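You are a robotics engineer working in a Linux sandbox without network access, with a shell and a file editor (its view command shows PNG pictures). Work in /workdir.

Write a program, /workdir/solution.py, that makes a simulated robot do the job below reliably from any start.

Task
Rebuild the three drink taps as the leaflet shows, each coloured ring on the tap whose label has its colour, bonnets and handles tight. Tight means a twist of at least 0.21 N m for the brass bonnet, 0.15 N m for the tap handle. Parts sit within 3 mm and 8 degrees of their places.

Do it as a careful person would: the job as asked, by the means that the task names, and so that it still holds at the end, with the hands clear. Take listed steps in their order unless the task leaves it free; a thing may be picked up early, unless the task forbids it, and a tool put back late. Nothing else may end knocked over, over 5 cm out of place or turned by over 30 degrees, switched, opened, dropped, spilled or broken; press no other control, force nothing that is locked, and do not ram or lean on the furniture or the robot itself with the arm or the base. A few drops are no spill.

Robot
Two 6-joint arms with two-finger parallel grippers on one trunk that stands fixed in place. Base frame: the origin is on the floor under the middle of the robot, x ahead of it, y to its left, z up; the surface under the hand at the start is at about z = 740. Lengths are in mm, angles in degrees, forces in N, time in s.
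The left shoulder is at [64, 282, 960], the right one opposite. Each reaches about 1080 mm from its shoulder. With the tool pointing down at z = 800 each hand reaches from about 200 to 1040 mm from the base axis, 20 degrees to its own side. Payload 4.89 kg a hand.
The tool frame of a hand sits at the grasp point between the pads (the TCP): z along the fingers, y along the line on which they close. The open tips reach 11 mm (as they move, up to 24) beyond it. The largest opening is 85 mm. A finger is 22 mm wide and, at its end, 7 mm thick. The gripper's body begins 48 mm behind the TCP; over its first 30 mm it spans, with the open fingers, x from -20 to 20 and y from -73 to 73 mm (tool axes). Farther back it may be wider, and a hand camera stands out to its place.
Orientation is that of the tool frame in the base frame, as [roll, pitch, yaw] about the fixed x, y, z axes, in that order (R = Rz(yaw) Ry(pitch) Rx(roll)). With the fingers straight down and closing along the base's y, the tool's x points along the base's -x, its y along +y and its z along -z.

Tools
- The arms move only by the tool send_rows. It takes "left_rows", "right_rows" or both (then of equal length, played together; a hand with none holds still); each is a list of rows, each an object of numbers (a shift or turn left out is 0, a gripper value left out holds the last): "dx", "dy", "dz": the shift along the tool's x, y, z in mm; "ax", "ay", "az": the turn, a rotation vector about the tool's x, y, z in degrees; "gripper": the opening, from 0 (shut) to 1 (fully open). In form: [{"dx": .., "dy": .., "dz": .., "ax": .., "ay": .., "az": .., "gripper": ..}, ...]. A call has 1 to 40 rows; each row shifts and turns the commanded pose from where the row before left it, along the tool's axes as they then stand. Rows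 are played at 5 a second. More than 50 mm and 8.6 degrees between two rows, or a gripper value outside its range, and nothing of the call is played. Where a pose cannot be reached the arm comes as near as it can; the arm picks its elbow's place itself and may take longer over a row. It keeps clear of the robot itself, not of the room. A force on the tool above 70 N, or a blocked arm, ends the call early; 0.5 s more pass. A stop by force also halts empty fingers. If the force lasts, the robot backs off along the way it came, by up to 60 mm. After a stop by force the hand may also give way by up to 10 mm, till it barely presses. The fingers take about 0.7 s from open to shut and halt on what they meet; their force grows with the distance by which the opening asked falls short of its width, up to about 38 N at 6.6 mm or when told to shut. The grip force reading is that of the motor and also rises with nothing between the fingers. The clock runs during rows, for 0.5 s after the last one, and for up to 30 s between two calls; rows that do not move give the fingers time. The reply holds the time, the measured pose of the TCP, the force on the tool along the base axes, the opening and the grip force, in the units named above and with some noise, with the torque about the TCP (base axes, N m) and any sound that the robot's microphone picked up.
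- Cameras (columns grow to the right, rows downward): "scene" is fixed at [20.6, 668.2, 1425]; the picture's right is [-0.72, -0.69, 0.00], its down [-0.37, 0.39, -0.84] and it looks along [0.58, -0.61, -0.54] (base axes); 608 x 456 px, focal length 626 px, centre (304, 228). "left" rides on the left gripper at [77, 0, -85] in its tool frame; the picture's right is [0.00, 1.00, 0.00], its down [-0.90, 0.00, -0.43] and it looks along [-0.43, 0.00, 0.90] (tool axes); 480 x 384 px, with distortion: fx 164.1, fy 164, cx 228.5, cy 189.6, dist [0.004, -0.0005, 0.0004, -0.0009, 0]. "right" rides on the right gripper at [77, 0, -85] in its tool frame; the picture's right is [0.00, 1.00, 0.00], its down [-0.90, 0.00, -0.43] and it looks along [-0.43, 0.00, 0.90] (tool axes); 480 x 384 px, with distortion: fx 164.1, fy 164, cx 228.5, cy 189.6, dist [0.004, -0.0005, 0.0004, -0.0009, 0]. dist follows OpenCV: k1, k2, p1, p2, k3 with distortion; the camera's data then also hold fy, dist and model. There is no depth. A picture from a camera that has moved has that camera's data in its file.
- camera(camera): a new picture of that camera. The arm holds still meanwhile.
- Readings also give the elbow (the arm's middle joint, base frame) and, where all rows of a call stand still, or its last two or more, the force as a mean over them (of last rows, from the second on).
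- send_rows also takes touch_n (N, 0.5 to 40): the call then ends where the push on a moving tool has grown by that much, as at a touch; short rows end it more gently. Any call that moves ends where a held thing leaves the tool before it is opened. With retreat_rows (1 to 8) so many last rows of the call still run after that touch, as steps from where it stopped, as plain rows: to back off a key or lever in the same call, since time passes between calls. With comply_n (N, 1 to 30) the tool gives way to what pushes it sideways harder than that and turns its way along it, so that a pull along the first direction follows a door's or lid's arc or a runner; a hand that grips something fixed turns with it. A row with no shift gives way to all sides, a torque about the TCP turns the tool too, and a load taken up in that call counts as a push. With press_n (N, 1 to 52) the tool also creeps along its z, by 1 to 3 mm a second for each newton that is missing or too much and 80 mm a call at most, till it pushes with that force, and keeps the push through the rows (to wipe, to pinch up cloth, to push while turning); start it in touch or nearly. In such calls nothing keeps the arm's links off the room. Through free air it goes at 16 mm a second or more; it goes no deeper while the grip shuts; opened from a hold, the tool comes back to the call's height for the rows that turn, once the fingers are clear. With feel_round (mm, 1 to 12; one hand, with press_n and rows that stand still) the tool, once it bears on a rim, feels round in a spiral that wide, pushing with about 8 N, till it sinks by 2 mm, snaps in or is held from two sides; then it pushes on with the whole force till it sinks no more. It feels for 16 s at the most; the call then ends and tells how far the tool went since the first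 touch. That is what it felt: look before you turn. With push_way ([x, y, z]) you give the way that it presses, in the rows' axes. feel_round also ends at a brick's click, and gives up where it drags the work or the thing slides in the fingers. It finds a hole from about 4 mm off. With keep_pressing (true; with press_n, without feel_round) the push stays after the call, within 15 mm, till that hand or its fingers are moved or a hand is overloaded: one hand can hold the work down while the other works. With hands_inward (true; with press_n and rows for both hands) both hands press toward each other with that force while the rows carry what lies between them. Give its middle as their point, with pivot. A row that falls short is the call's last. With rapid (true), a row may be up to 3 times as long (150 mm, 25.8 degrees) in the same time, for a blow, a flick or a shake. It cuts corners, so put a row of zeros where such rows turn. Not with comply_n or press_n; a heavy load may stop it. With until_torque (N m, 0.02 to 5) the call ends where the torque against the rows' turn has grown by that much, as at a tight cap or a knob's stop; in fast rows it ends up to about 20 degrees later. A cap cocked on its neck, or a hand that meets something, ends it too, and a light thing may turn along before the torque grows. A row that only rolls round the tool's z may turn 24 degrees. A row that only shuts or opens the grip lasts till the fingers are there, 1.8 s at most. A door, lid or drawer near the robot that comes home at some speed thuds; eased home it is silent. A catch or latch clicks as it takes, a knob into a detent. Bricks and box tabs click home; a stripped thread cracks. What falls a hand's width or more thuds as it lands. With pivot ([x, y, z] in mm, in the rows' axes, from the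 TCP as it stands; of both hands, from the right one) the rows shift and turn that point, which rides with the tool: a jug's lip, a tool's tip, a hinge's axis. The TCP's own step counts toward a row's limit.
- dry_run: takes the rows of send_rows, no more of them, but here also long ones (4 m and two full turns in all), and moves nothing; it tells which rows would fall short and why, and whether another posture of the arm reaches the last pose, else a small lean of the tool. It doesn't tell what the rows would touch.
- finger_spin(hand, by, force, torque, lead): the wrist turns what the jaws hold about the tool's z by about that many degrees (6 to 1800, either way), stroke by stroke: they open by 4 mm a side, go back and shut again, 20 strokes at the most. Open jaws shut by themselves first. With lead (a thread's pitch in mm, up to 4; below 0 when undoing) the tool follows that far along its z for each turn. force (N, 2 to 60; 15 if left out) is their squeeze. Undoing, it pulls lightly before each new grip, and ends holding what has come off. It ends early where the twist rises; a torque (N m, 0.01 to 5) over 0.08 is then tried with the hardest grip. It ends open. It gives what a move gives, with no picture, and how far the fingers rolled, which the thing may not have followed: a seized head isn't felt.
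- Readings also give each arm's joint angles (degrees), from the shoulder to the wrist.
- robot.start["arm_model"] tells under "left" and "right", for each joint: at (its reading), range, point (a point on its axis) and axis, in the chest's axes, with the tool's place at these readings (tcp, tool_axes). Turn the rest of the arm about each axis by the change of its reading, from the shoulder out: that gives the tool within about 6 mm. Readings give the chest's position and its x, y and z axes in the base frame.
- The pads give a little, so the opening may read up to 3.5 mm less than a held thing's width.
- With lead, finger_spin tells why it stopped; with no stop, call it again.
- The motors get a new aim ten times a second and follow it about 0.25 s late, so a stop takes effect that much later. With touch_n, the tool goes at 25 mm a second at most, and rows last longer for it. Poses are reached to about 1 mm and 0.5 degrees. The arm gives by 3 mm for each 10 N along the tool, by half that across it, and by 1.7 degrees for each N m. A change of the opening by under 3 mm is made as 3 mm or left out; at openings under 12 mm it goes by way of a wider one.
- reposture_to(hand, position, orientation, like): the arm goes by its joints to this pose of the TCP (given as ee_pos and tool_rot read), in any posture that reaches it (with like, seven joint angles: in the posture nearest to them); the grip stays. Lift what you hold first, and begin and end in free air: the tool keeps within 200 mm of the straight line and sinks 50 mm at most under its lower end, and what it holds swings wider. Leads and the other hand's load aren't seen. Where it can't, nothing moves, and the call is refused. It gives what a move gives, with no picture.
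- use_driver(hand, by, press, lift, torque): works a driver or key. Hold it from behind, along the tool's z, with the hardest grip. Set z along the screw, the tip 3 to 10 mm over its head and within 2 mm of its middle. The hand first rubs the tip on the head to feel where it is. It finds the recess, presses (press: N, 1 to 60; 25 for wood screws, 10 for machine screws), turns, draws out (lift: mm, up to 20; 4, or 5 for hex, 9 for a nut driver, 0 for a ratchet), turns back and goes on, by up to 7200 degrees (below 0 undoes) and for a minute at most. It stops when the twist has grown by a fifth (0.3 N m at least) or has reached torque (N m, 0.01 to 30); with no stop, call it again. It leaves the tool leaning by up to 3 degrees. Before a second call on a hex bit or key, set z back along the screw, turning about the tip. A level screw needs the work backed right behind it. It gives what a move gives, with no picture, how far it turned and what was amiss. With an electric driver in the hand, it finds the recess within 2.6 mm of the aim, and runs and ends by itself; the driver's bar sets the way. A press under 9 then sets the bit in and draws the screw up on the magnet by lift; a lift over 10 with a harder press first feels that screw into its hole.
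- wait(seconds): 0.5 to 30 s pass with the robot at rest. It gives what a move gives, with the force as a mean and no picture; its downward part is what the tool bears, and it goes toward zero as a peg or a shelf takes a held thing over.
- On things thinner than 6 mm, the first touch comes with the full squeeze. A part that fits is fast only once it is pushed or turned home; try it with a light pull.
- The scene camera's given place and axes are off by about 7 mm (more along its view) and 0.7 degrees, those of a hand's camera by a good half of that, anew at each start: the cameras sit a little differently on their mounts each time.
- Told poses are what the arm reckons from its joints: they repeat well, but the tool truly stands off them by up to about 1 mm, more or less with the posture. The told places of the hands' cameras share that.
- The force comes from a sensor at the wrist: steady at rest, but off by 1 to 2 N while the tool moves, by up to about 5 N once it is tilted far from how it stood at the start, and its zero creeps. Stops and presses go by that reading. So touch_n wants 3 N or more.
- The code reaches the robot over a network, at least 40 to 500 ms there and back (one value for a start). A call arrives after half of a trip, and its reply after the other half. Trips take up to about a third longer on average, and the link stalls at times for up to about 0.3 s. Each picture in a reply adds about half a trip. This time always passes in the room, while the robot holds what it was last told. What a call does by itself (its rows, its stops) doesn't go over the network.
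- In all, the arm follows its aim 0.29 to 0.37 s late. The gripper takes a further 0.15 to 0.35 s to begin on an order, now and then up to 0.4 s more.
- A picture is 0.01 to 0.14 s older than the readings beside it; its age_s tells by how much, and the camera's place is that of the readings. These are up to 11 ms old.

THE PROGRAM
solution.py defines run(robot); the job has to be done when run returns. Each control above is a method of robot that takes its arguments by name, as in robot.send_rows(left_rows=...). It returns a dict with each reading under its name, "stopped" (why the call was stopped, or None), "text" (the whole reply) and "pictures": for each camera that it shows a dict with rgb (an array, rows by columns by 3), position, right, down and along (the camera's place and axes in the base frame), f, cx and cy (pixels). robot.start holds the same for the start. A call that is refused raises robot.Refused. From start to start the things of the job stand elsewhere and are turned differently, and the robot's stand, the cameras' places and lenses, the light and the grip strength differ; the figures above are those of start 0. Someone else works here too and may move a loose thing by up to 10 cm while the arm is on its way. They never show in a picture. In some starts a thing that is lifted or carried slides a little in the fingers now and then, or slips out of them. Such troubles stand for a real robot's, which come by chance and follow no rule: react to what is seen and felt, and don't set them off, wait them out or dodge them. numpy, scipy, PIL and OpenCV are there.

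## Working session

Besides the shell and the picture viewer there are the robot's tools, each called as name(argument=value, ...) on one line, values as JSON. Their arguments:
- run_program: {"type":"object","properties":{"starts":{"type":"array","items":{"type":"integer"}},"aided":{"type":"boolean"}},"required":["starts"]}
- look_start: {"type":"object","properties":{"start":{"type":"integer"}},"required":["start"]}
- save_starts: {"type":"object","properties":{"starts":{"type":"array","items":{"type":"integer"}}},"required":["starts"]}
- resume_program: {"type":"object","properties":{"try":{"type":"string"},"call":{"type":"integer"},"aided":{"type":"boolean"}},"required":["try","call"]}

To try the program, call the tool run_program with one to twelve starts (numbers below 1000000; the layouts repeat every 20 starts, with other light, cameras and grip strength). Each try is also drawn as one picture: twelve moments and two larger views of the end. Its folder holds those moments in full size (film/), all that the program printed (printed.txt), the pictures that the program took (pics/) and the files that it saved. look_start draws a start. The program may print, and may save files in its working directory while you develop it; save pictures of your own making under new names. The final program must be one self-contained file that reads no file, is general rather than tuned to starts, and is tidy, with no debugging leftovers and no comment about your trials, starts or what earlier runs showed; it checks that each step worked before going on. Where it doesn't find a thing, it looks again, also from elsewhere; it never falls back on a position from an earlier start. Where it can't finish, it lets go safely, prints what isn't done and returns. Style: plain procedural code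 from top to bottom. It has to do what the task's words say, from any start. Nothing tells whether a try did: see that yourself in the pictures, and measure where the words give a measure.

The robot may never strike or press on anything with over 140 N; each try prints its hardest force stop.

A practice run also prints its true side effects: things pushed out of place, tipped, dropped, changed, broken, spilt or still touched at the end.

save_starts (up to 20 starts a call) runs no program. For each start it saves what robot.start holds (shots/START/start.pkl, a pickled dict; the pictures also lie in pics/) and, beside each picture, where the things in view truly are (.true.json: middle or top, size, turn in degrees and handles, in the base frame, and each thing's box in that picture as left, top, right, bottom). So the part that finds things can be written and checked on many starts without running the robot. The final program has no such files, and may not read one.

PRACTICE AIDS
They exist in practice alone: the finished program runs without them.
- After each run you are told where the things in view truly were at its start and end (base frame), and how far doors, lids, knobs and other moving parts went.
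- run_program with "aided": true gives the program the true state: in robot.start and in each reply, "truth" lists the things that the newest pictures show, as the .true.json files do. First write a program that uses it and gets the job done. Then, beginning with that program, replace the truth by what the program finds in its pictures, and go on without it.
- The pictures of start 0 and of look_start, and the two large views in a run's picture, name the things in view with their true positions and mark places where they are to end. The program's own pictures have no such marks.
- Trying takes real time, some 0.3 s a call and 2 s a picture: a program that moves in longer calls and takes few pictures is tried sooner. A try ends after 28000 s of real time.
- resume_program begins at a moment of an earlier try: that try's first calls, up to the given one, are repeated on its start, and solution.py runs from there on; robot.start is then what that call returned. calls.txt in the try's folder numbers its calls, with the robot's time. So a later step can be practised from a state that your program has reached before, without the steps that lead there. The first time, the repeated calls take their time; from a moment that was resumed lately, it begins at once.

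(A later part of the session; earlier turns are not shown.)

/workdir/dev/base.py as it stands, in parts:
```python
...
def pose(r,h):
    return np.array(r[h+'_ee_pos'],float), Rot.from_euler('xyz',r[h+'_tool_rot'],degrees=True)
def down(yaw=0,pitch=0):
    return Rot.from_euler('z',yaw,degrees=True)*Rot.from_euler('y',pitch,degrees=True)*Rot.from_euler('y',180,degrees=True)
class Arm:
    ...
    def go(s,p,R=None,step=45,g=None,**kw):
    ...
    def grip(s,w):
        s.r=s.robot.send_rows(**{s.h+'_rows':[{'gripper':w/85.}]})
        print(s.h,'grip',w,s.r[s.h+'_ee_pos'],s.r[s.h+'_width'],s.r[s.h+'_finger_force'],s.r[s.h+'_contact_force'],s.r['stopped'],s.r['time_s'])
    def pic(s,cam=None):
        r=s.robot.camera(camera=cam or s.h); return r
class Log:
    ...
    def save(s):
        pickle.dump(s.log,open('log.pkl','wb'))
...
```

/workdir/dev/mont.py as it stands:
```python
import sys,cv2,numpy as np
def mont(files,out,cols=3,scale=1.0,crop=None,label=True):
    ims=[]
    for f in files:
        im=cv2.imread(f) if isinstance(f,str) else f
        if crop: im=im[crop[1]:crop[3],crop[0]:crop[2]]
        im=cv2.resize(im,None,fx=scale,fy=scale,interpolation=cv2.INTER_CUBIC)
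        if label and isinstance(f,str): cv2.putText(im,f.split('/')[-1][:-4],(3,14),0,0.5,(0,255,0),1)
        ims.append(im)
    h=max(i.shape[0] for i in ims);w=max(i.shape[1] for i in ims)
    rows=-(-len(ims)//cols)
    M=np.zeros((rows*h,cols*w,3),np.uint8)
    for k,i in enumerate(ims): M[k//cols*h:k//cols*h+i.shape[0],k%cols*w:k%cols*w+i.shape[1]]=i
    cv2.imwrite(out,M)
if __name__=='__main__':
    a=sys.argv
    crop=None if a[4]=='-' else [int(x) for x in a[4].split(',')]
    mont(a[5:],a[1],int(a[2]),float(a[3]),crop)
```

View /workdir/v/m.png

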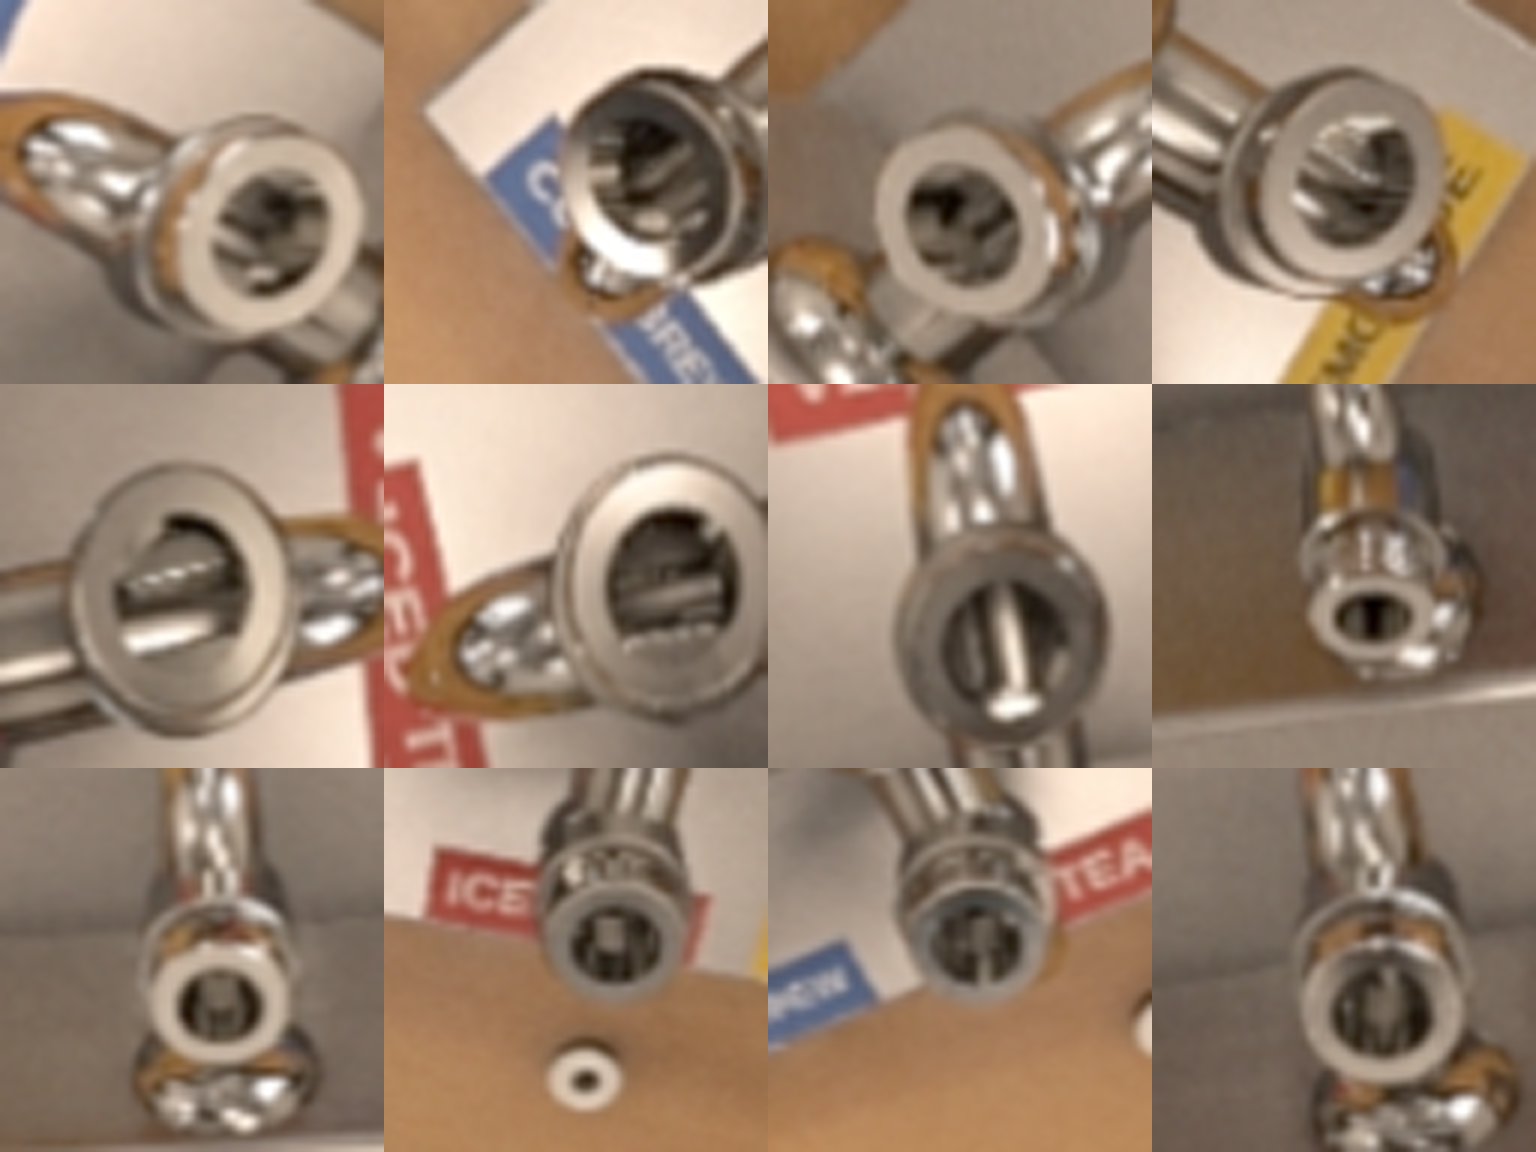

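```bash
cd /workdir; cat > dev/geo.py <<'EOF'
import pickle,numpy as np,sys,cv2
from scipy.spatial.transform import Rotation as Rot
from scipy.optimize import least_squares
from scipy.ndimage import map_coordinates
sys.path.insert(0,'/workdir/dev')
from mont import mont
def cam(p,m):
    R=np.array([p['right'],p['down'],p['along']]).T
    return p['position']+R@m[3:6], R@Rot.from_rotvec(m[:3],degrees=True).as_matrix()
def proj(p,m,P):
    C,R=cam(p,m); d=(np.asarray(P,float)-C)@R
    x,y=d[...,0]/d[...,2],d[...,1]/d[...,2]
    k1,k2,p1,p2,k3=p.get('dist',np.zeros(5)); r=x*x+y*y
    s=1+k1*r+k2*r*r
    fs=1+(m[6] if len(m)>6 else 0)/100
    cx,cy=(m[7:9] if len(m)>7 else (0,0))
    return np.stack([p['cx']+cx+fs*p['f']*(x*s+2*p1*x*y+p2*(r+2*x*x)),p['cy']+cy+fs*p.get('fy',p['f'])*(y*s+p1*(r+2*y*y)+2*p2*x*y)],-1)
def ortho(p,m,z,o,yaw,xr,yr,s):
    X,Y=np.meshgrid(np.arange(xr[0],xr[1],1/s),np.arange(yr[1],yr[0],-1/s))
    c,sn=np.cos(np.radians(yaw)),np.sin(np.radians(yaw))
    P=np.stack([o[0]+c*X-sn*Y,o[1]+sn*X+c*Y,0*X+z],-1)
    uv=proj(p,m,P).astype(np.float32)
    return cv2.remap(p['rgb'],uv[...,0],uv[...,1],cv2.INTER_CUBIC)
def edges(img,uv,n,rng):
    t=np.arange(-rng,rng+.01,.25)
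    tan=np.stack([-n[:,1],n[:,0]],1)
    prof=0
    for k in (-.7,0,.7):
        q=(uv+k*tan)[:,None]+t[None,:,None]*n[:,None]
        prof=prof+cv2.remap(img,q[...,0].astype(np.float32),q[...,1].astype(np.float32),cv2.INTER_LINEAR)/3
    g=np.linalg.norm(prof[:,4:]-prof[:,:-4],axis=2); t=t[2:-2]
    w=g*np.exp(-.5*(t/(rng*.9))**2)
    i=np.clip(w.argmax(1),2,len(t)-3); a=np.arange(len(i))
    y0,y1,y2=g[a,i-2],g[a,i],g[a,i+2]
    off=np.clip(.5*(y0-y2)/np.minimum(y0-2*y1+y2,-1e-6),-1,1)*.5
    return t[i]+off,y1
EOF
cat > dev/ba1.py <<'EOF'
from geo import *
log=pickle.load(open('/workdir/runs/003_start0/log.pkl','rb'))
V=[log[i][2]['pictures']['left'] for i in [3,6,8,10,14,16,18,21,23,25,27,29,31]]
ims=[]
for p in [V[0],V[3],V[8],V[12]]:
    ims.append(ortho(p,np.zeros(6),743,(653,103),-86,(-160,160),(-100,100),2.5)[:,:,::-1].copy())
for p in [V[0],V[3]]:
    ims.append(ortho(p,np.zeros(6),852,(653,103),-86,(-160,160),(-100,100),2.5)[:,:,::-1].copy())
mont(ims,'/workdir/v/m.png',2)
EOF
cd dev; python3 ba1.py
```

```text
(no output)
```

View /workdir/v/m.png

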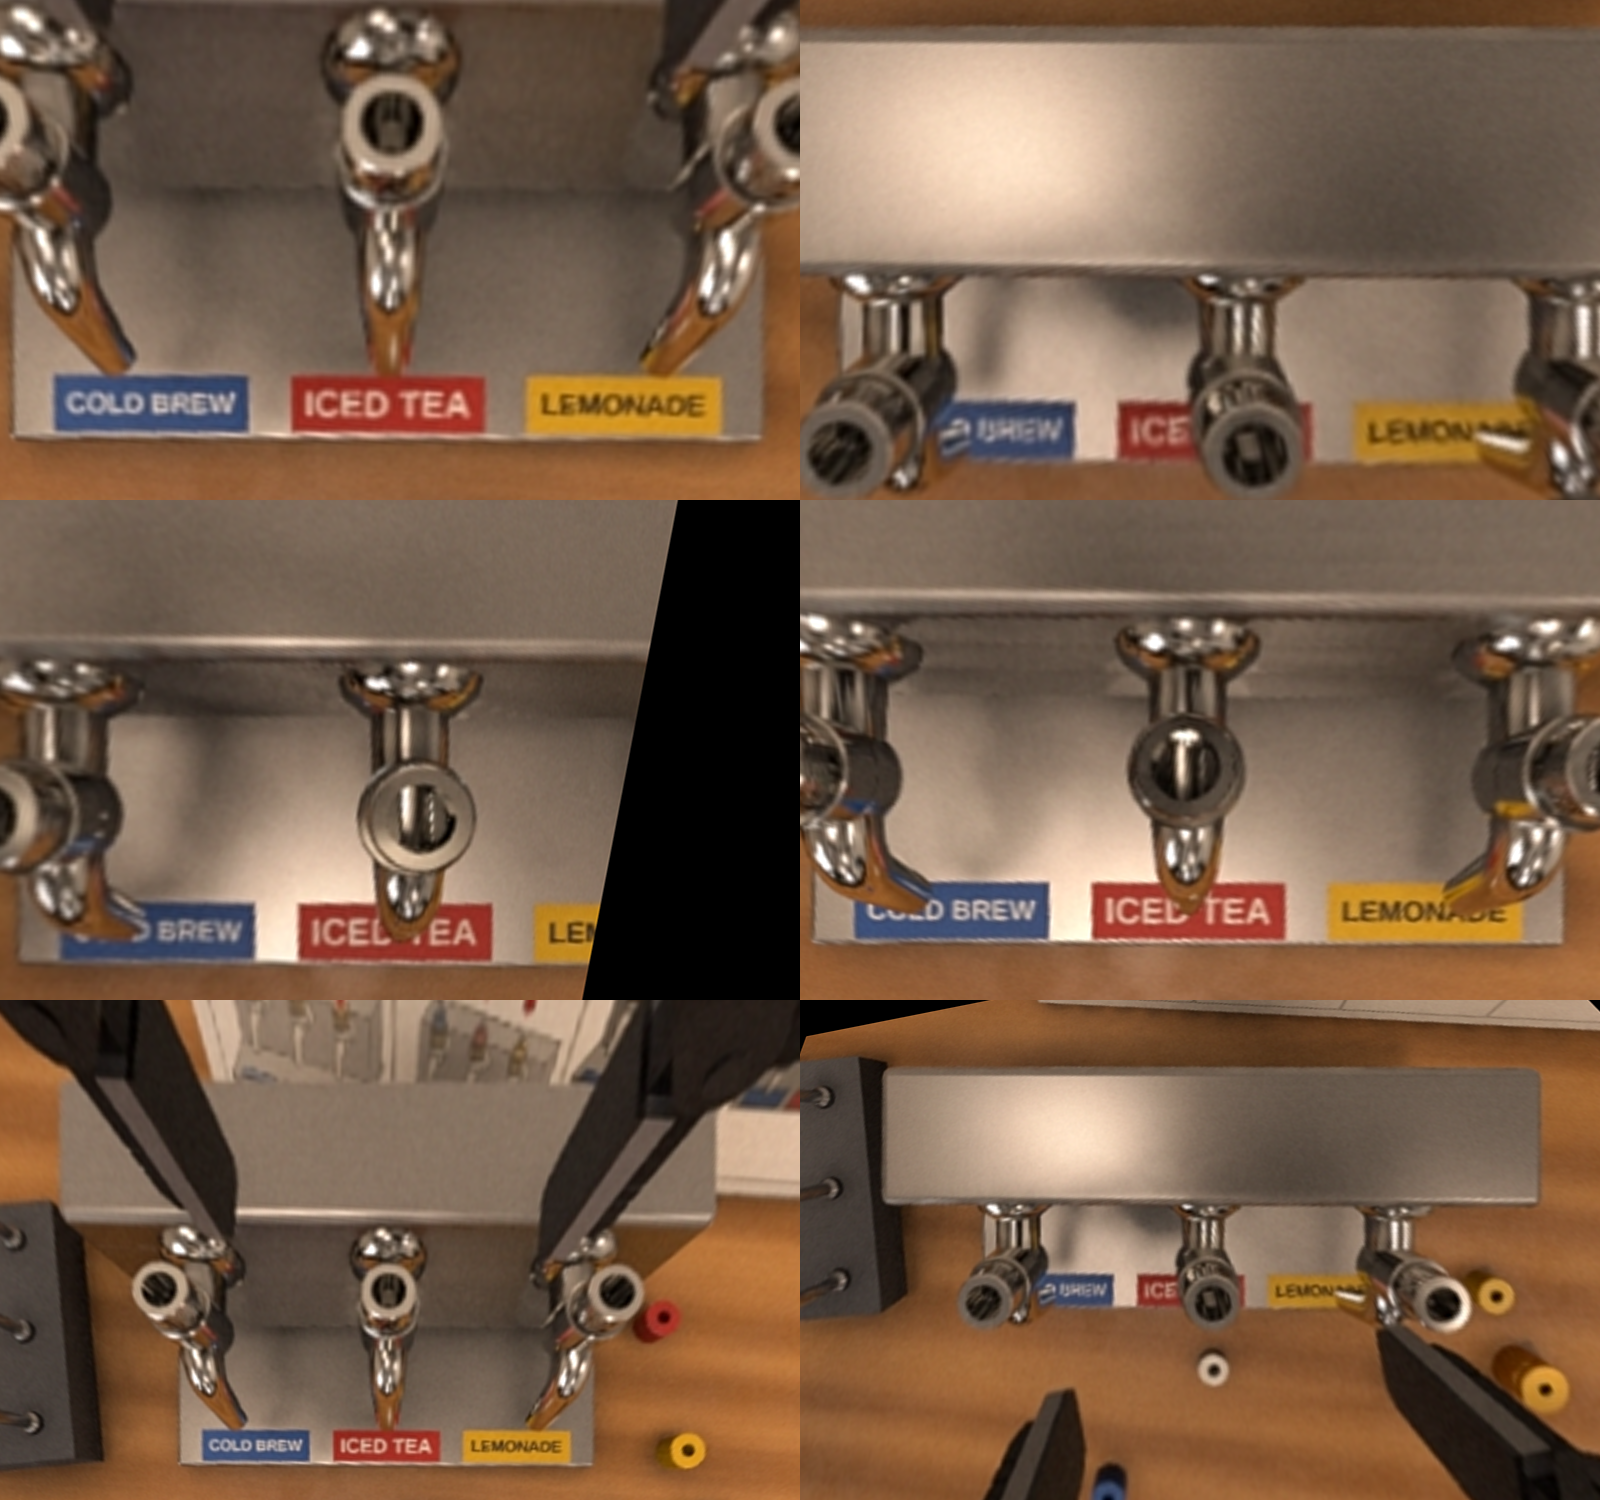

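```bash
cd /workdir/dev; cat > ba1.py <<'EOF'
from geo import *
log=pickle.load(open('/workdir/runs/003_start0/log.pkl','rb'))
idx=[3,6,8,10,14,16,18,21,23,25,27,29,31]
V=[log[i][2]['pictures']['left'] for i in idx]
I=[cv2.GaussianBlur(p['rgb'].astype(np.float32),(0,0),.6) for p in V]
names='rx ry rz tx ty tz f cx cy X Y yaw lw ly0 ly1 lz lp ty0 tz0 tp R r'.split()
x=np.array([0,0,0,0,0,0,0,0,0,653,103,-86,37,-78,-56,743,90,-20,852,90,11.5,7.])
def model(x):
    d=dict(zip(names,x)); P=[];T=[];K=[]
    for c in (-1,0,1):
        for s in np.linspace(-.85,.85,10):
            for y in (d['ly0'],d['ly1']): P.append([c*d['lp']+s*d['lw'],y,d['lz']]);T.append([1,0,0]);K.append(0 if y==d['ly0'] else 1)
        for s in np.linspace(.2,.8,4):
            for e in (-1,1): P.append([c*d['lp']+e*d['lw'],d['ly0']+s*(d['ly1']-d['ly0']),d['lz']]);T.append([0,1,0]);K.append(2)
        for k,r in ((3,d['R']),(4,d['r'])):
            for a in np.arange(24)*np.pi/12: P.append([c*d['tp']+r*np.cos(a),d['ty0']+r*np.sin(a),d['tz0']]);T.append([-np.sin(a),np.cos(a),0]);K.append(k)
    R=Rot.from_euler('z',d['yaw'],degrees=True)
    return R.apply(P)+[d['X'],d['Y'],0],R.apply(T),np.array(K)
def solve(x,free,rng,use=(0,1,2,3,4)):
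    P,T,K=model(x); obs=[]
    for p,im in zip(V,I):
        uv=proj(p,x[:9],P); t=proj(p,x[:9],P+.1*T)-uv; n=np.stack([-t[:,1],t[:,0]],1); n/=np.linalg.norm(n,axis=1)[:,None]
        o,g=edges(im,uv,n,rng); ok=(g>12)&(uv.min(1)>5)&(uv[:,0]<475)&(uv[:,1]<220)&np.isin(K,use)
        obs.append((ok,uv+o[:,None]*n,n))
    fi=[names.index(f) for f in free.split()]
    def res(v,split=False):
        y=x.copy(); y[fi]=v; P,_,_=model(y)
        r=[((proj(p,y[:9],P)-q)*n).sum(1)[ok] for p,(ok,q,n) in zip(V,obs)]
        return r if split else np.concatenate(r)
    s=least_squares(res,x[fi],loss='cauchy',f_scale=rng*.12)
    r=res(s.x,True); x=x.copy(); x[fi]=s.x
    print(rng,np.round([np.median(abs(a)) for a in r],2),{n:round(float(v),2) for n,v in zip(names,x)})
    return x
# start: neck centres clicked roughly
x[3:6]=[4,3,0]
best=None
R=np.array([V[0]['right'],V[0]['down'],V[0]['along']])
x[3:6]=R@np.array([-3.5,-4.5,-5])
for r in (6,5,4,3): x=solve(x,'rx ry rz tx ty tz X Y yaw ty0',r)
for r in (3,2,2,2): x=solve(x,'rx ry rz tx ty tz X Y yaw ty0 lw ly0 lz lp tp R r',r)
for r in (2,2): x=solve(x,'rx ry rz tx ty tz X Y yaw ty0 lw ly0 lz lp tp R r f cx cy',r)
np.save('x0.npy',x)
ims=[]
for p in [V[0],V[3],V[8],V[12]]:
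    ims.append(ortho(p,x[:9],x[15],x[9:11],x[11],(-160,160),(-100,60),2.5)[:,:,::-1].copy())
for p in [V[0],V[3]]:
    ims.append(ortho(p,x[:9],852,x[9:11],x[11],(-160,160),(-100,60),2.5)[:,:,::-1].copy())
mont(ims,'/workdir/v/m.png',2)
EOF
python3 ba1.py
```

```text
6 [1.25 0.92 1.67 1.18 1.2  1.38 1.08 1.4  0.85 0.76 0.94 0.94 0.93] {'rx': 0.68, 'ry': -0.25, 'rz': -0.07, 'tx': -4.07, 'ty': -0.95, 'tz': 1.27, 'f': 0.0, 'cx': 0.0, 'cy': 0.0, 'X': 652.42, 'Y': 103.04, 'yaw': -86.29, 'lw': 37.0, 'ly0': -78.0, 'ly1': -56.0, 'lz': 743.0, 'lp': 90.0, 'ty0': -18.82, 'tz0': 852.0, 'tp': 90.0, 'R': 11.5, 'r': 7.0}
5 [0.54 0.86 0.81 0.76 0.7  1.22 0.84 0.98 0.38 0.42 0.61 1.03 0.55] {'rx': 0.7, 'ry': -0.27, 'rz': -0.14, 'tx': -3.99, 'ty': -0.66, 'tz': 1.23, 'f': 0.0, 'cx': 0.0, 'cy': 0.0, 'X': 652.33, 'Y': 103.06, 'yaw': -86.25, 'lw': 37.0, 'ly0': -78.0, 'ly1': -56.0, 'lz': 743.0, 'lp': 90.0, 'ty0': -18.66, 'tz0': 852.0, 'tp': 90.0, 'R': 11.5, 'r': 7.0}
4 [0.45 0.8  0.6  0.55 0.62 1.01 0.68 0.8  0.38 0.4  0.65 0.96 0.47] {'rx': 0.71, 'ry': -0.27, 'rz': -0.15, 'tx': -3.99, 'ty': -0.63, 'tz': 1.23, 'f': 0.0, 'cx': 0.0, 'cy': 0.0, 'X': 652.28, 'Y': 103.08, 'yaw': -86.24, 'lw': 37.0, 'ly0': -78.0, 'ly1': -56.0, 'lz': 743.0, 'lp': 90.0, 'ty0': -18.61, 'tz0': 852.0, 'tp': 90.0, 'R': 11.5, 'r': 7.0}
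3 [0.4  0.74 0.44 0.45 0.53 0.86 0.42 0.59 0.39 0.37 0.57 0.97 0.46] {'rx': 0.72, 'ry': -0.27, 'rz': -0.17, 'tx': -3.96, 'ty': -0.6, 'tz': 1.22, 'f': 0.0, 'cx': 0.0, 'cy': 0.0, 'X': 652.22, 'Y': 103.08, 'yaw': -86.2, 'lw': 37.0, 'ly0': -78.0, 'ly1': -56.0, 'lz': 743.0, 'lp': 90.0, 'ty0': -18.57, 'tz0': 852.0, 'tp': 90.0, 'R': 11.5, 'r': 7.0}
3 [0.23 0.21 0.43 0.34 0.22 0.38 0.29 0.35 0.46 0.33 0.46 0.44 0.45] {'rx': 0.3, 'ry': -0.25, 'rz': -0.1, 'tx': -3.98, 'ty': -1.61, 'tz': 0.87, 'f': 0.0, 'cx': 0.0, 'cy': 0.0, 'X': 653.81, 'Y': 103.16, 'yaw': -86.22, 'lw': 36.95, 'ly0': -79.25, 'ly1': -56.0, 'lz': 749.52, 'lp': 90.54, 'ty0': -20.13, 'tz0': 852.0, 'tp': 90.18, 'R': 10.94, 'r': 7.0}
2 [0.16 0.17 0.37 0.31 0.12 0.27 0.27 0.16 0.34 0.29 0.3  0.33 0.39] {'rx': 0.11, 'ry': -0.2, 'rz': -0.07, 'tx': -4.11, 'ty': -2.1, 'tz': 0.9, 'f': 0.0, 'cx': 0.0, 'cy': 0.0, 'X': 654.26, 'Y': 103.17, 'yaw': -86.22, 'lw': 37.06, 'ly0': -79.55, 'ly1': -56.0, 'lz': 751.58, 'lp': 90.4, 'ty0': -20.58, 'tz0': 852.0, 'tp': 90.17, 'R': 10.85, 'r': 7.0}
2 [0.16 0.16 0.35 0.3  0.12 0.27 0.28 0.16 0.28 0.26 0.31 0.25 0.39] {'rx': 0.1, 'ry': -0.19, 'rz': -0.05, 'tx': -4.12, 'ty': -2.14, 'tz': 0.92, 'f': 0.0, 'cx': 0.0, 'cy': 0.0, 'X': 654.29, 'Y': 103.18, 'yaw': -86.22, 'lw': 37.06, 'ly0': -79.6, 'ly1': -56.0, 'lz': 751.75, 'lp': 90.36, 'ty0': -20.61, 'tz0': 852.0, 'tp': 90.19, 'R': 10.82, 'r': 7.0}
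2 [0.16 0.16 0.29 0.31 0.12 0.26 0.26 0.16 0.29 0.26 0.29 0.24 0.4 ] {'rx': 0.1, 'ry': -0.19, 'rz': -0.06, 'tx': -4.13, 'ty': -2.14, 'tz': 0.91, 'f': 0.0, 'cx': 0.0, 'cy': 0.0, 'X': 654.29, 'Y': 103.18, 'yaw': -86.21, 'lw': 37.06, 'ly0': -79.61, 'ly1': -56.0, 'lz': 751.76, 'lp': 90.36, 'ty0': -20.61, 'tz0': 852.0, 'tp': 90.19, 'R': 10.81, 'r': 7.0}
2 [0.17 0.17 0.31 0.26 0.11 0.24 0.26 0.17 0.3  0.28 0.23 0.19 0.38] {'rx': 0.15, 'ry': -0.34, 'rz': -0.08, 'tx': -4.31, 'ty': -2.05, 'tz': 0.17, 'f': 0.51, 'cx': -0.69, 'cy': -0.08, 'X': 654.34, 'Y': 103.16, 'yaw': -86.22, 'lw': 37.04, 'ly0': -79.6, 'ly1': -56.0, 'lz': 751.73, 'lp': 90.29, 'ty0': -20.66, 'tz0': 852.0, 'tp': 90.21, 'R': 10.81, 'r': 7.0}
2 [0.18 0.17 0.32 0.27 0.12 0.24 0.23 0.16 0.3  0.3  0.23 0.2  0.36] {'rx': 0.14, 'ry': -0.35, 'rz': -0.08, 'tx': -4.31, 'ty': -2.02, 'tz': 0.07, 'f': 0.57, 'cx': -0.71, 'cy': -0.02, 'X': 654.34, 'Y': 103.16, 'yaw': -86.23, 'lw': 37.04, 'ly0': -79.6, 'ly1': -56.0, 'lz': 751.71, 'lp': 90.28, 'ty0': -20.66, 'tz0': 852.0, 'tp': 90.21, 'R': 10.82, 'r': 7.01}
```

View /workdir/v/m.png

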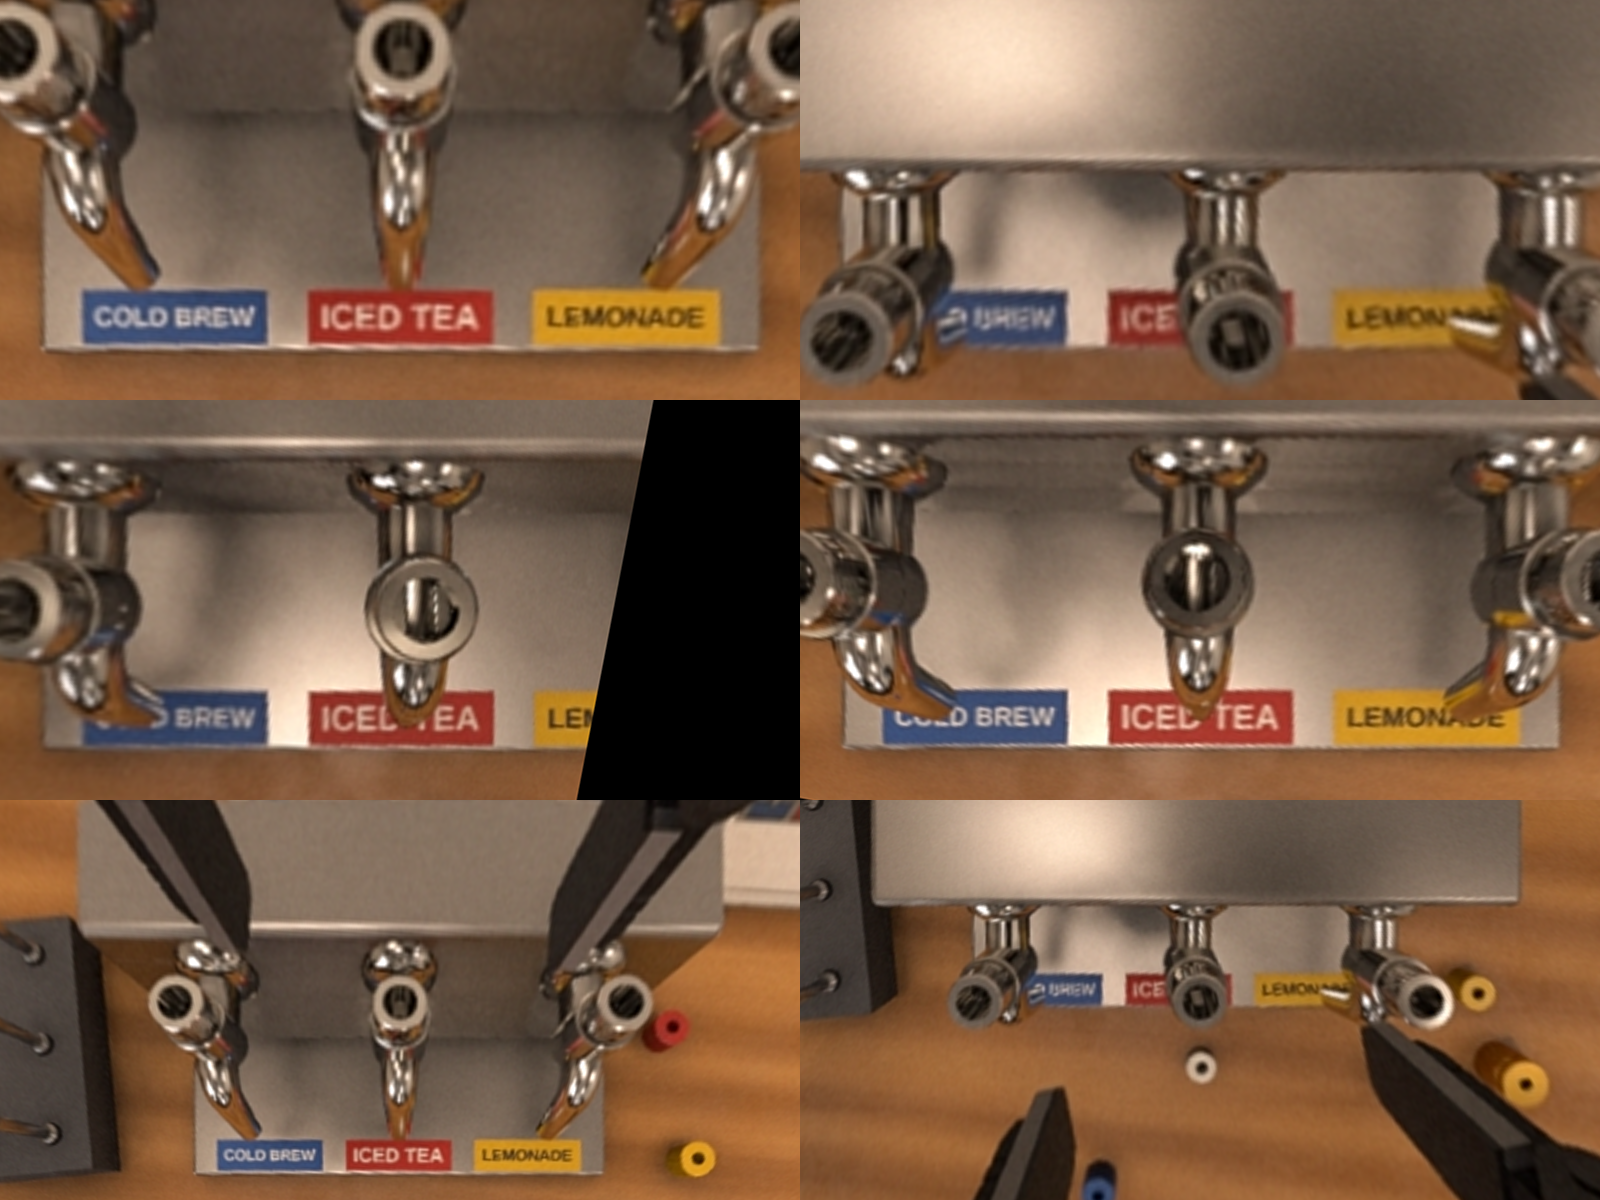

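```bash
cd /workdir/dev; cat > off.py <<'EOF'
from geo import *
log=pickle.load(open('/workdir/runs/003_start0/log.pkl','rb'))
A=[];b=[];M=[];E=[]
for i,(n,kw,r) in enumerate(log):
    if 'left_ee_pos' in r: last=r
    if n=='camera' and kw['camera']=='left':
        p=r['pictures']['left']
        R=Rot.from_euler('xyz',last['left_tool_rot'],degrees=True).as_matrix()
        Rc=np.array([p['right'],p['down'],p['along']]).T
        M.append(R.T@Rc); E.append((i,np.array(last['left_ee_pos']),p['position'],Rc,R))
print(log[3][2].keys(), log[3][2]['text'])
Mm=Rot.from_matrix(M).mean(); print(Mm.as_matrix().round(4), (Mm.inv()*Rot.from_matrix(M)).as_rotvec(degrees=True).std(0))
for i,e,c,Rc,R in E[:7]:
    Rt=Rc@Mm.as_matrix().T
    A.append(np.hstack([Rt[:2,:2],np.eye(2)])); b.append((c-e)[:2]-Rt[:2,2]*-85)
print(np.linalg.lstsq(np.vstack(A),np.hstack(b),rcond=None)[0])
for i,e,c,Rc,R in E:
    Rt=Rc@Mm.as_matrix().T
    print(i,e,(c-Rt@[76.9,0,-85]-e).round(2), (Rot.from_matrix(Rt)*Rot.from_matrix(R).inv()).as_rotvec(degrees=True).round(2))
EOF
python3 off.py
```

```text
dict_keys(['stopped', 'text', 'taken', 'truth', 'pictures']) taken
[[ 1.000e-04 -9.028e-01 -4.300e-01]
 [ 1.000e+00  3.000e-04 -3.000e-04]
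 [ 4.000e-04 -4.300e-01  9.028e-01]] [0.04784491 0.05000274 0.03393424]
[ 7.68723547e+01 -3.99448697e-03  4.20880176e-01 -5.99001466e-01]
3 [630.5 103.  900.5] [ 0.46 -0.59  0.67] [-0.02  0.03  0.03]
6 [630.5 102.9 900.4] [ 0.46 -0.56  1.09] [-0.04  0.03 -0.01]
8 [630.4 103.  900.5] [ 0.3  -0.6   0.81] [-0.03 -0.02  0.06]
10 [630.5 103.  900.7] [ 0.49 -0.48  1.12] [-0.09 -0.   -0.01]
14 [630.7 103.2 900.2] [ 0.58 -0.57  0.94] [-0.01  0.03 -0.04]
16 [630.8 103.3 900.3] [ 0.43 -0.63  1.11] [-0.11  0.04 -0.01]
18 [630.9 103.3 900.4] [ 0.22 -0.76  0.76] [-0.11  0.01  0.01]
21 [641.2 192.9 885.2] [ 0.64 -0.43  0.76] [0.   0.01 0.02]
23 [641.3 192.6 885.6] [ 0.36 -0.58  0.9 ] [-0.07  0.06 -0.05]
25 [620.3  14.  885.8] [ 0.36 -0.77  1.08] [-0.08  0.05  0.03]
27 [620.2  14.2 886. ] [ 0.59 -0.74  1.27] [-0.01 -0.08  0.  ]
29 [561.  112.5 886.3] [ 0.6  -0.98  1.01] [-0.04  0.03  0.02]
31 [700.6  94.9 885.6] [ 0.78 -0.36  1.04] [-0.05 -0.08  0.  ]
34 [629.3 342.7 900.3] [ 0.59 -0.48  0.75] [ 0.   -0.07  0.01]
36 [629.2 342.3 900.3] [ 0.42 -0.7   0.84] [-0.04  0.02 -0.04]
38 [669.1 337.6 890.7] [ 0.4  -0.85  0.9 ] [-0.08 -0.02 -0.03]
40 [721.6 351.3 900.8] [ 0.58 -0.64  0.98] [-0.05 -0.05  0.02]
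42 [671.8 357.9 901.2] [ 0.28 -0.95  1.12] [-0.09 -0.01  0.06]
46 [469.5 270.9 776.1] [ 0.71 -0.58  1.05] [-0.09 -0.05  0.01]
52 [450.7 249.9 775. ] [ 0.81 -0.43  1.21] [-0.04 -0.01 -0.04]
58 [449.6 250.2 774.8] [ 0.33 -0.81  1.02] [-0.04 -0.02 -0.05]
64 [450.2 249.3 775.2] [ 0.54 -0.56  0.82] [-0.05 -0.02 -0.07]
70 [450.2 250.5 774.9] [ 0.52 -0.67  1.41] [-0.08  0.02 -0.01]
76 [449.6 250.  775. ] [ 0.43 -0.73  1.01] [-0.08  0.01 -0.04]
82 [450.3 250.7 774.7] [ 0.74 -0.62  1.33] [ 0.02  0.01 -0.03]
88 [449.9 249.9 775.4] [ 0.58 -0.85  0.91] [-0.05 -0.02 -0.01]
94 [584.6 329.8 849.9] [ 0.45 -0.52  0.46] [-0.02 -0.03  0.02]
96 [584.6 329.8 812.5] [ 0.68 -0.65  0.74] [-0.06  0.05  0.03]
98 [584.4 329.8 812.4] [ 0.6  -0.65  0.94] [-0.05  0.03  0.03]
100 [584.  329.6 850.6] [ 0.37 -0.66  0.94] [-0.06  0.06  0.02]
102 [583.9 329.7 900.3] [ 0.32 -0.86  1.25] [-0.04 -0.02  0.04]
104 [449.8 149.6 899.8] [ 0.5  -0.53  0.9 ] [-0.05  0.01  0.03]
```

```bash
cd /workdir; cat > dev/e3.py <<'EOF'
def main(robot):
    L=Arm(robot,'left')
    yaw=-86.23
    taps=[np.array([654.34-.5,103.16+.65])+Rot.from_euler('z',yaw,degrees=True).apply([i*90.2,-20.66,0])[:2] for i in (-1,0,1)]
    print(taps)
    def fine(p,R,n=4):
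        L.go(p,R)
        for k in range(n):
            r=robot.wait(seconds=0.5)
            q,Q=pose(r,'left'); e=np.array(p)-q; er=(R*Q.inv()).as_rotvec(degrees=True)
            print('   err',e.round(2),er.round(2))
            if np.linalg.norm(e[:2])<0.2: break
            L.go(L.p+e,Rot.from_rotvec(er,degrees=True)*L.R)
    def tr(n):
        r=L.pic(); print('TRUTH',[(t['name'],t['centre'],t['yaw'],t['tilt'],t['foot_top_z']) for t in r['truth'] if n in t['name']])
    for k,(lp,ty) in enumerate([((584,330),yaw+180),((643.3,339.6),yaw+90),((702.6,349.2),yaw+180)]):
        L.go([*lp,900],down(99),g=30/85)
        fine([*lp,812],down(99))
        L.grip(0); L.pic()
        L.go([*lp,850],step=10); L.go([*lp,960])
        t=taps[k]+(0,0 if k<2 else 1.5)
        L.go([*t,960],down(ty))
        fine([*t,925],down(ty)); tr('lever')
        for z in (910,905,900,895,890,885,880):
            r=L.go([L.p[0],L.p[1],z],step=1,touch_n=6); print(r['left_moment'])
            if r['stopped']: print(r['text'][:200]); break
        tr('lever')
        if k==2:
            r=robot.send_rows(left_rows=[{}]*5,press_n=8,feel_round=3); print(r['text'][:600]); L.p,L.R=pose(r,'left')
            tr('lever')
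        L.grip(30); tr('lever')
        L.go([L.p[0],L.p[1],960]); tr('lever')
    L.go([450,300,1050]);L.pic('scene')
EOF
cat dev/base.py dev/e3.py > solution.py
```

```text
(no output)
```

run_program(starts=[0], aided=true)

```text
start 0: the program ran to its end; ended at 116 s after 98 calls; force stops 0; side effects: none; picture: runs/004_start0/film.png
truly, at the start (base frame, mm): tap head middle [653.0, 103.0, 796.0], turned -86.0 degrees; tap lever middle [584.0, 330.0, 777.0], turned -81.0 degrees; nylon bush middle [580.0, -323.0, 744.0], turned -110.0 degrees; blue ring middle [441.0, 145.0, 747.0], turned 56.0 degrees; tap lever middle [643.0, 340.0, 777.0], turned -81.0 degrees; nylon bush middle [714.0, -236.0, 744.0], turned 24.0 degrees; red ring middle [688.0, -85.0, 747.0], turned -43.0 degrees; tap lever middle [703.0, 349.0, 777.0], turned -81.0 degrees; nylon bush middle [530.0, 78.0, 744.0], turned -54.0 degrees; yellow ring middle [598.0, -109.0, 747.0], turned 36.0 degrees; brass bonnet middle [529.0, -66.0, 750.0], turned -173.0 degrees; tap handle middle [575.0, 389.0, 810.0], turned 99.0 degrees; brass bonnet middle [720.0, -292.0, 750.0], turned 48.0 degrees; tap handle middle [634.0, 399.0, 810.0], turned 99.0 degrees; brass bonnet middle [542.0, -137.0, 750.0], turned -3.0 degrees; tap handle middle [693.0, 409.0, 810.0], turned 99.0 degrees
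truly, at the end (base frame, mm): tap head middle [653.0, 103.0, 796.0], turned -86.0 degrees; tap lever middle [626.0, 191.0, 861.0], turned -86.0 degrees; nylon bush middle [580.0, -323.0, 744.0], turned -110.0 degrees; blue ring middle [441.0, 145.0, 747.0], turned 56.0 degrees; tap lever middle [633.0, 102.0, 869.0], turned -176.0 degrees; nylon bush middle [714.0, -236.0, 744.0], turned 24.0 degrees; red ring middle [688.0, -85.0, 747.0], turned -43.0 degrees; tap lever middle [638.0, 13.0, 861.0], turned -86.0 degrees; nylon bush middle [530.0, 78.0, 744.0], turned -54.0 degrees; yellow ring middle [598.0, -109.0, 747.0], turned 36.0 degrees; brass bonnet middle [529.0, -66.0, 750.0], turned -173.0 degrees; tap handle middle [575.0, 389.0, 810.0], turned 99.0 degrees; brass bonnet middle [720.0, -292.0, 750.0], turned 48.0 degrees; tap handle middle [634.0, 399.0, 810.0], turned 99.0 degrees; brass bonnet middle [542.0, -137.0, 750.0], turned -3.0 degrees; tap handle middle [693.0, 409.0, 810.0], turned 99.0 degrees
0]), ('tap lever', [639.0, 15.0, 890.0], -86.0, 1, [858.0, 921.0])]
left go [639.2  14.1 910. ] -> [639.2, 14.1, 909.3] [-179.7, 0.1, -85.9] [-0.1, -0.4, 0.2] 7.9 None [] 102.8
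[0.04, 0.01, 0.01]
left go [639.2  14.1 905. ] -> [639.1, 13.9, 906.3] [-179.7, 0.2, -85.9] [-0.4, -0.2, 3.1] 7.9 None [] 104.5
[0.04, 0.03, 0.01]
left go [639.1  13.9 900. ] -> [639.2, 14.0, 906.3] [-179.7, 0.1, -85.9] [0.0, -0.5, 1.3] 7.9 stopped in row 5 (left hand): the force on the tool changed by as much as was asked; the commanded pose now lies on the row's line, as far along as the tool got [] 106.0
[0.02, -0.01, 0.02]
time_s: 106.0
left_ee_pos: [639.2, 14.0, 906.3]
left_tool_rot: [-179.7, 0.1, -85.9]
left_contact_force: [0.0, -0.5, 1.3]
left_moment: [0.02, -0.01, 0.02]
left_width: 7.9
left_finger_force: 38.2
left_j
TRUTH [('tap lever', [626.0, 191.0, 861.0], -86.0, 2, [828.0, 893.0]), ('tap lever', [633.0, 102.0, 869.0], -176.0, 1, [838.0, 901.0]), ('tap lever', [639.0, 14.0, 872.0], -86.0, 0, [840.0, 904.0])]
time_s: 110.8
left_ee_pos: [639.6, 12.6, 894.9]
left_tool_rot: [-179.9, -0.4, -85.8]
left_contact_force: [-0.4, -0.2, 1.1]
left_mean force: [-1.44, -0.7, 6.54]
left_moment: [0.05, 0.02, 0.01]
left_width: 7.9
left_finger_force: 37.8
left_joint angles: [24.1, 34.8, 0.0, 81.3, 116.3, 89.7, 118.3]
left_elbow: [277.9, 315.1, 1309.0]
right_ee_pos: [514.9, -221.9, 1076.2]
right_tool_rot: [180.0, 0.1, -180.0]
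right_contact_force: [0.4, -0.4, -0.1]
right_mean force: [0.37, -0.49, 0.15]
right_moment: [0.07, 0.05, -0.03]
right_width: 85.2
right_finger_force: 0.0
right_joint angles: [7.9, -1.2, 0.0, 101.0
TRUTH [('tap lever', [626.0, 191.0, 861.0], -86.0, 2, [828.0, 893.0]), ('tap lever', [633.0, 102.0, 869.0], -176.0, 1, [838.0, 901.0]), ('tap lever', [639.0, 12.0, 861.0], -86.0, 0, [829.0, 892.0])]
left grip 30 [639.6, 12.5, 894.9] 29.5 0.0 [-0.1, -0.3, 0.2] None 112.2
TRUTH [('tap lever', [626.0, 191.0, 861.0], -86.0, 2, [828.0, 893.0]), ('tap lever', [633.0, 102.0, 869.0], -176.0, 1, [838.0, 901.0]), ('tap lever', [638.0, 13.0, 861.0], -86.0, 2, [829.0, 893.0])]
left go [639.6  12.6 960. ] -> [639.5, 12.9, 960.1] [-180.0, -0.4, -85.8] [0.0, -0.1, -0.1] 29.5 None [] 113.4
TRUTH [('tap lever', [626.0, 191.0, 861.0], -86.0, 2, [828.0, 893.0]), ('tap lever', [633.0, 102.0, 869.0], -176.0, 1, [838.0, 901.0]), ('tap lever', [638.0, 13.0, 861.0], -86.0, 2, [829.0, 893.0])]
left go [ 450  300 1050] -> [450.6, 299.9, 1050.2] [-179.8, -0.6, -85.8] [-0.1, -0.6, -0.1] 29.5 None [] 115.8
```

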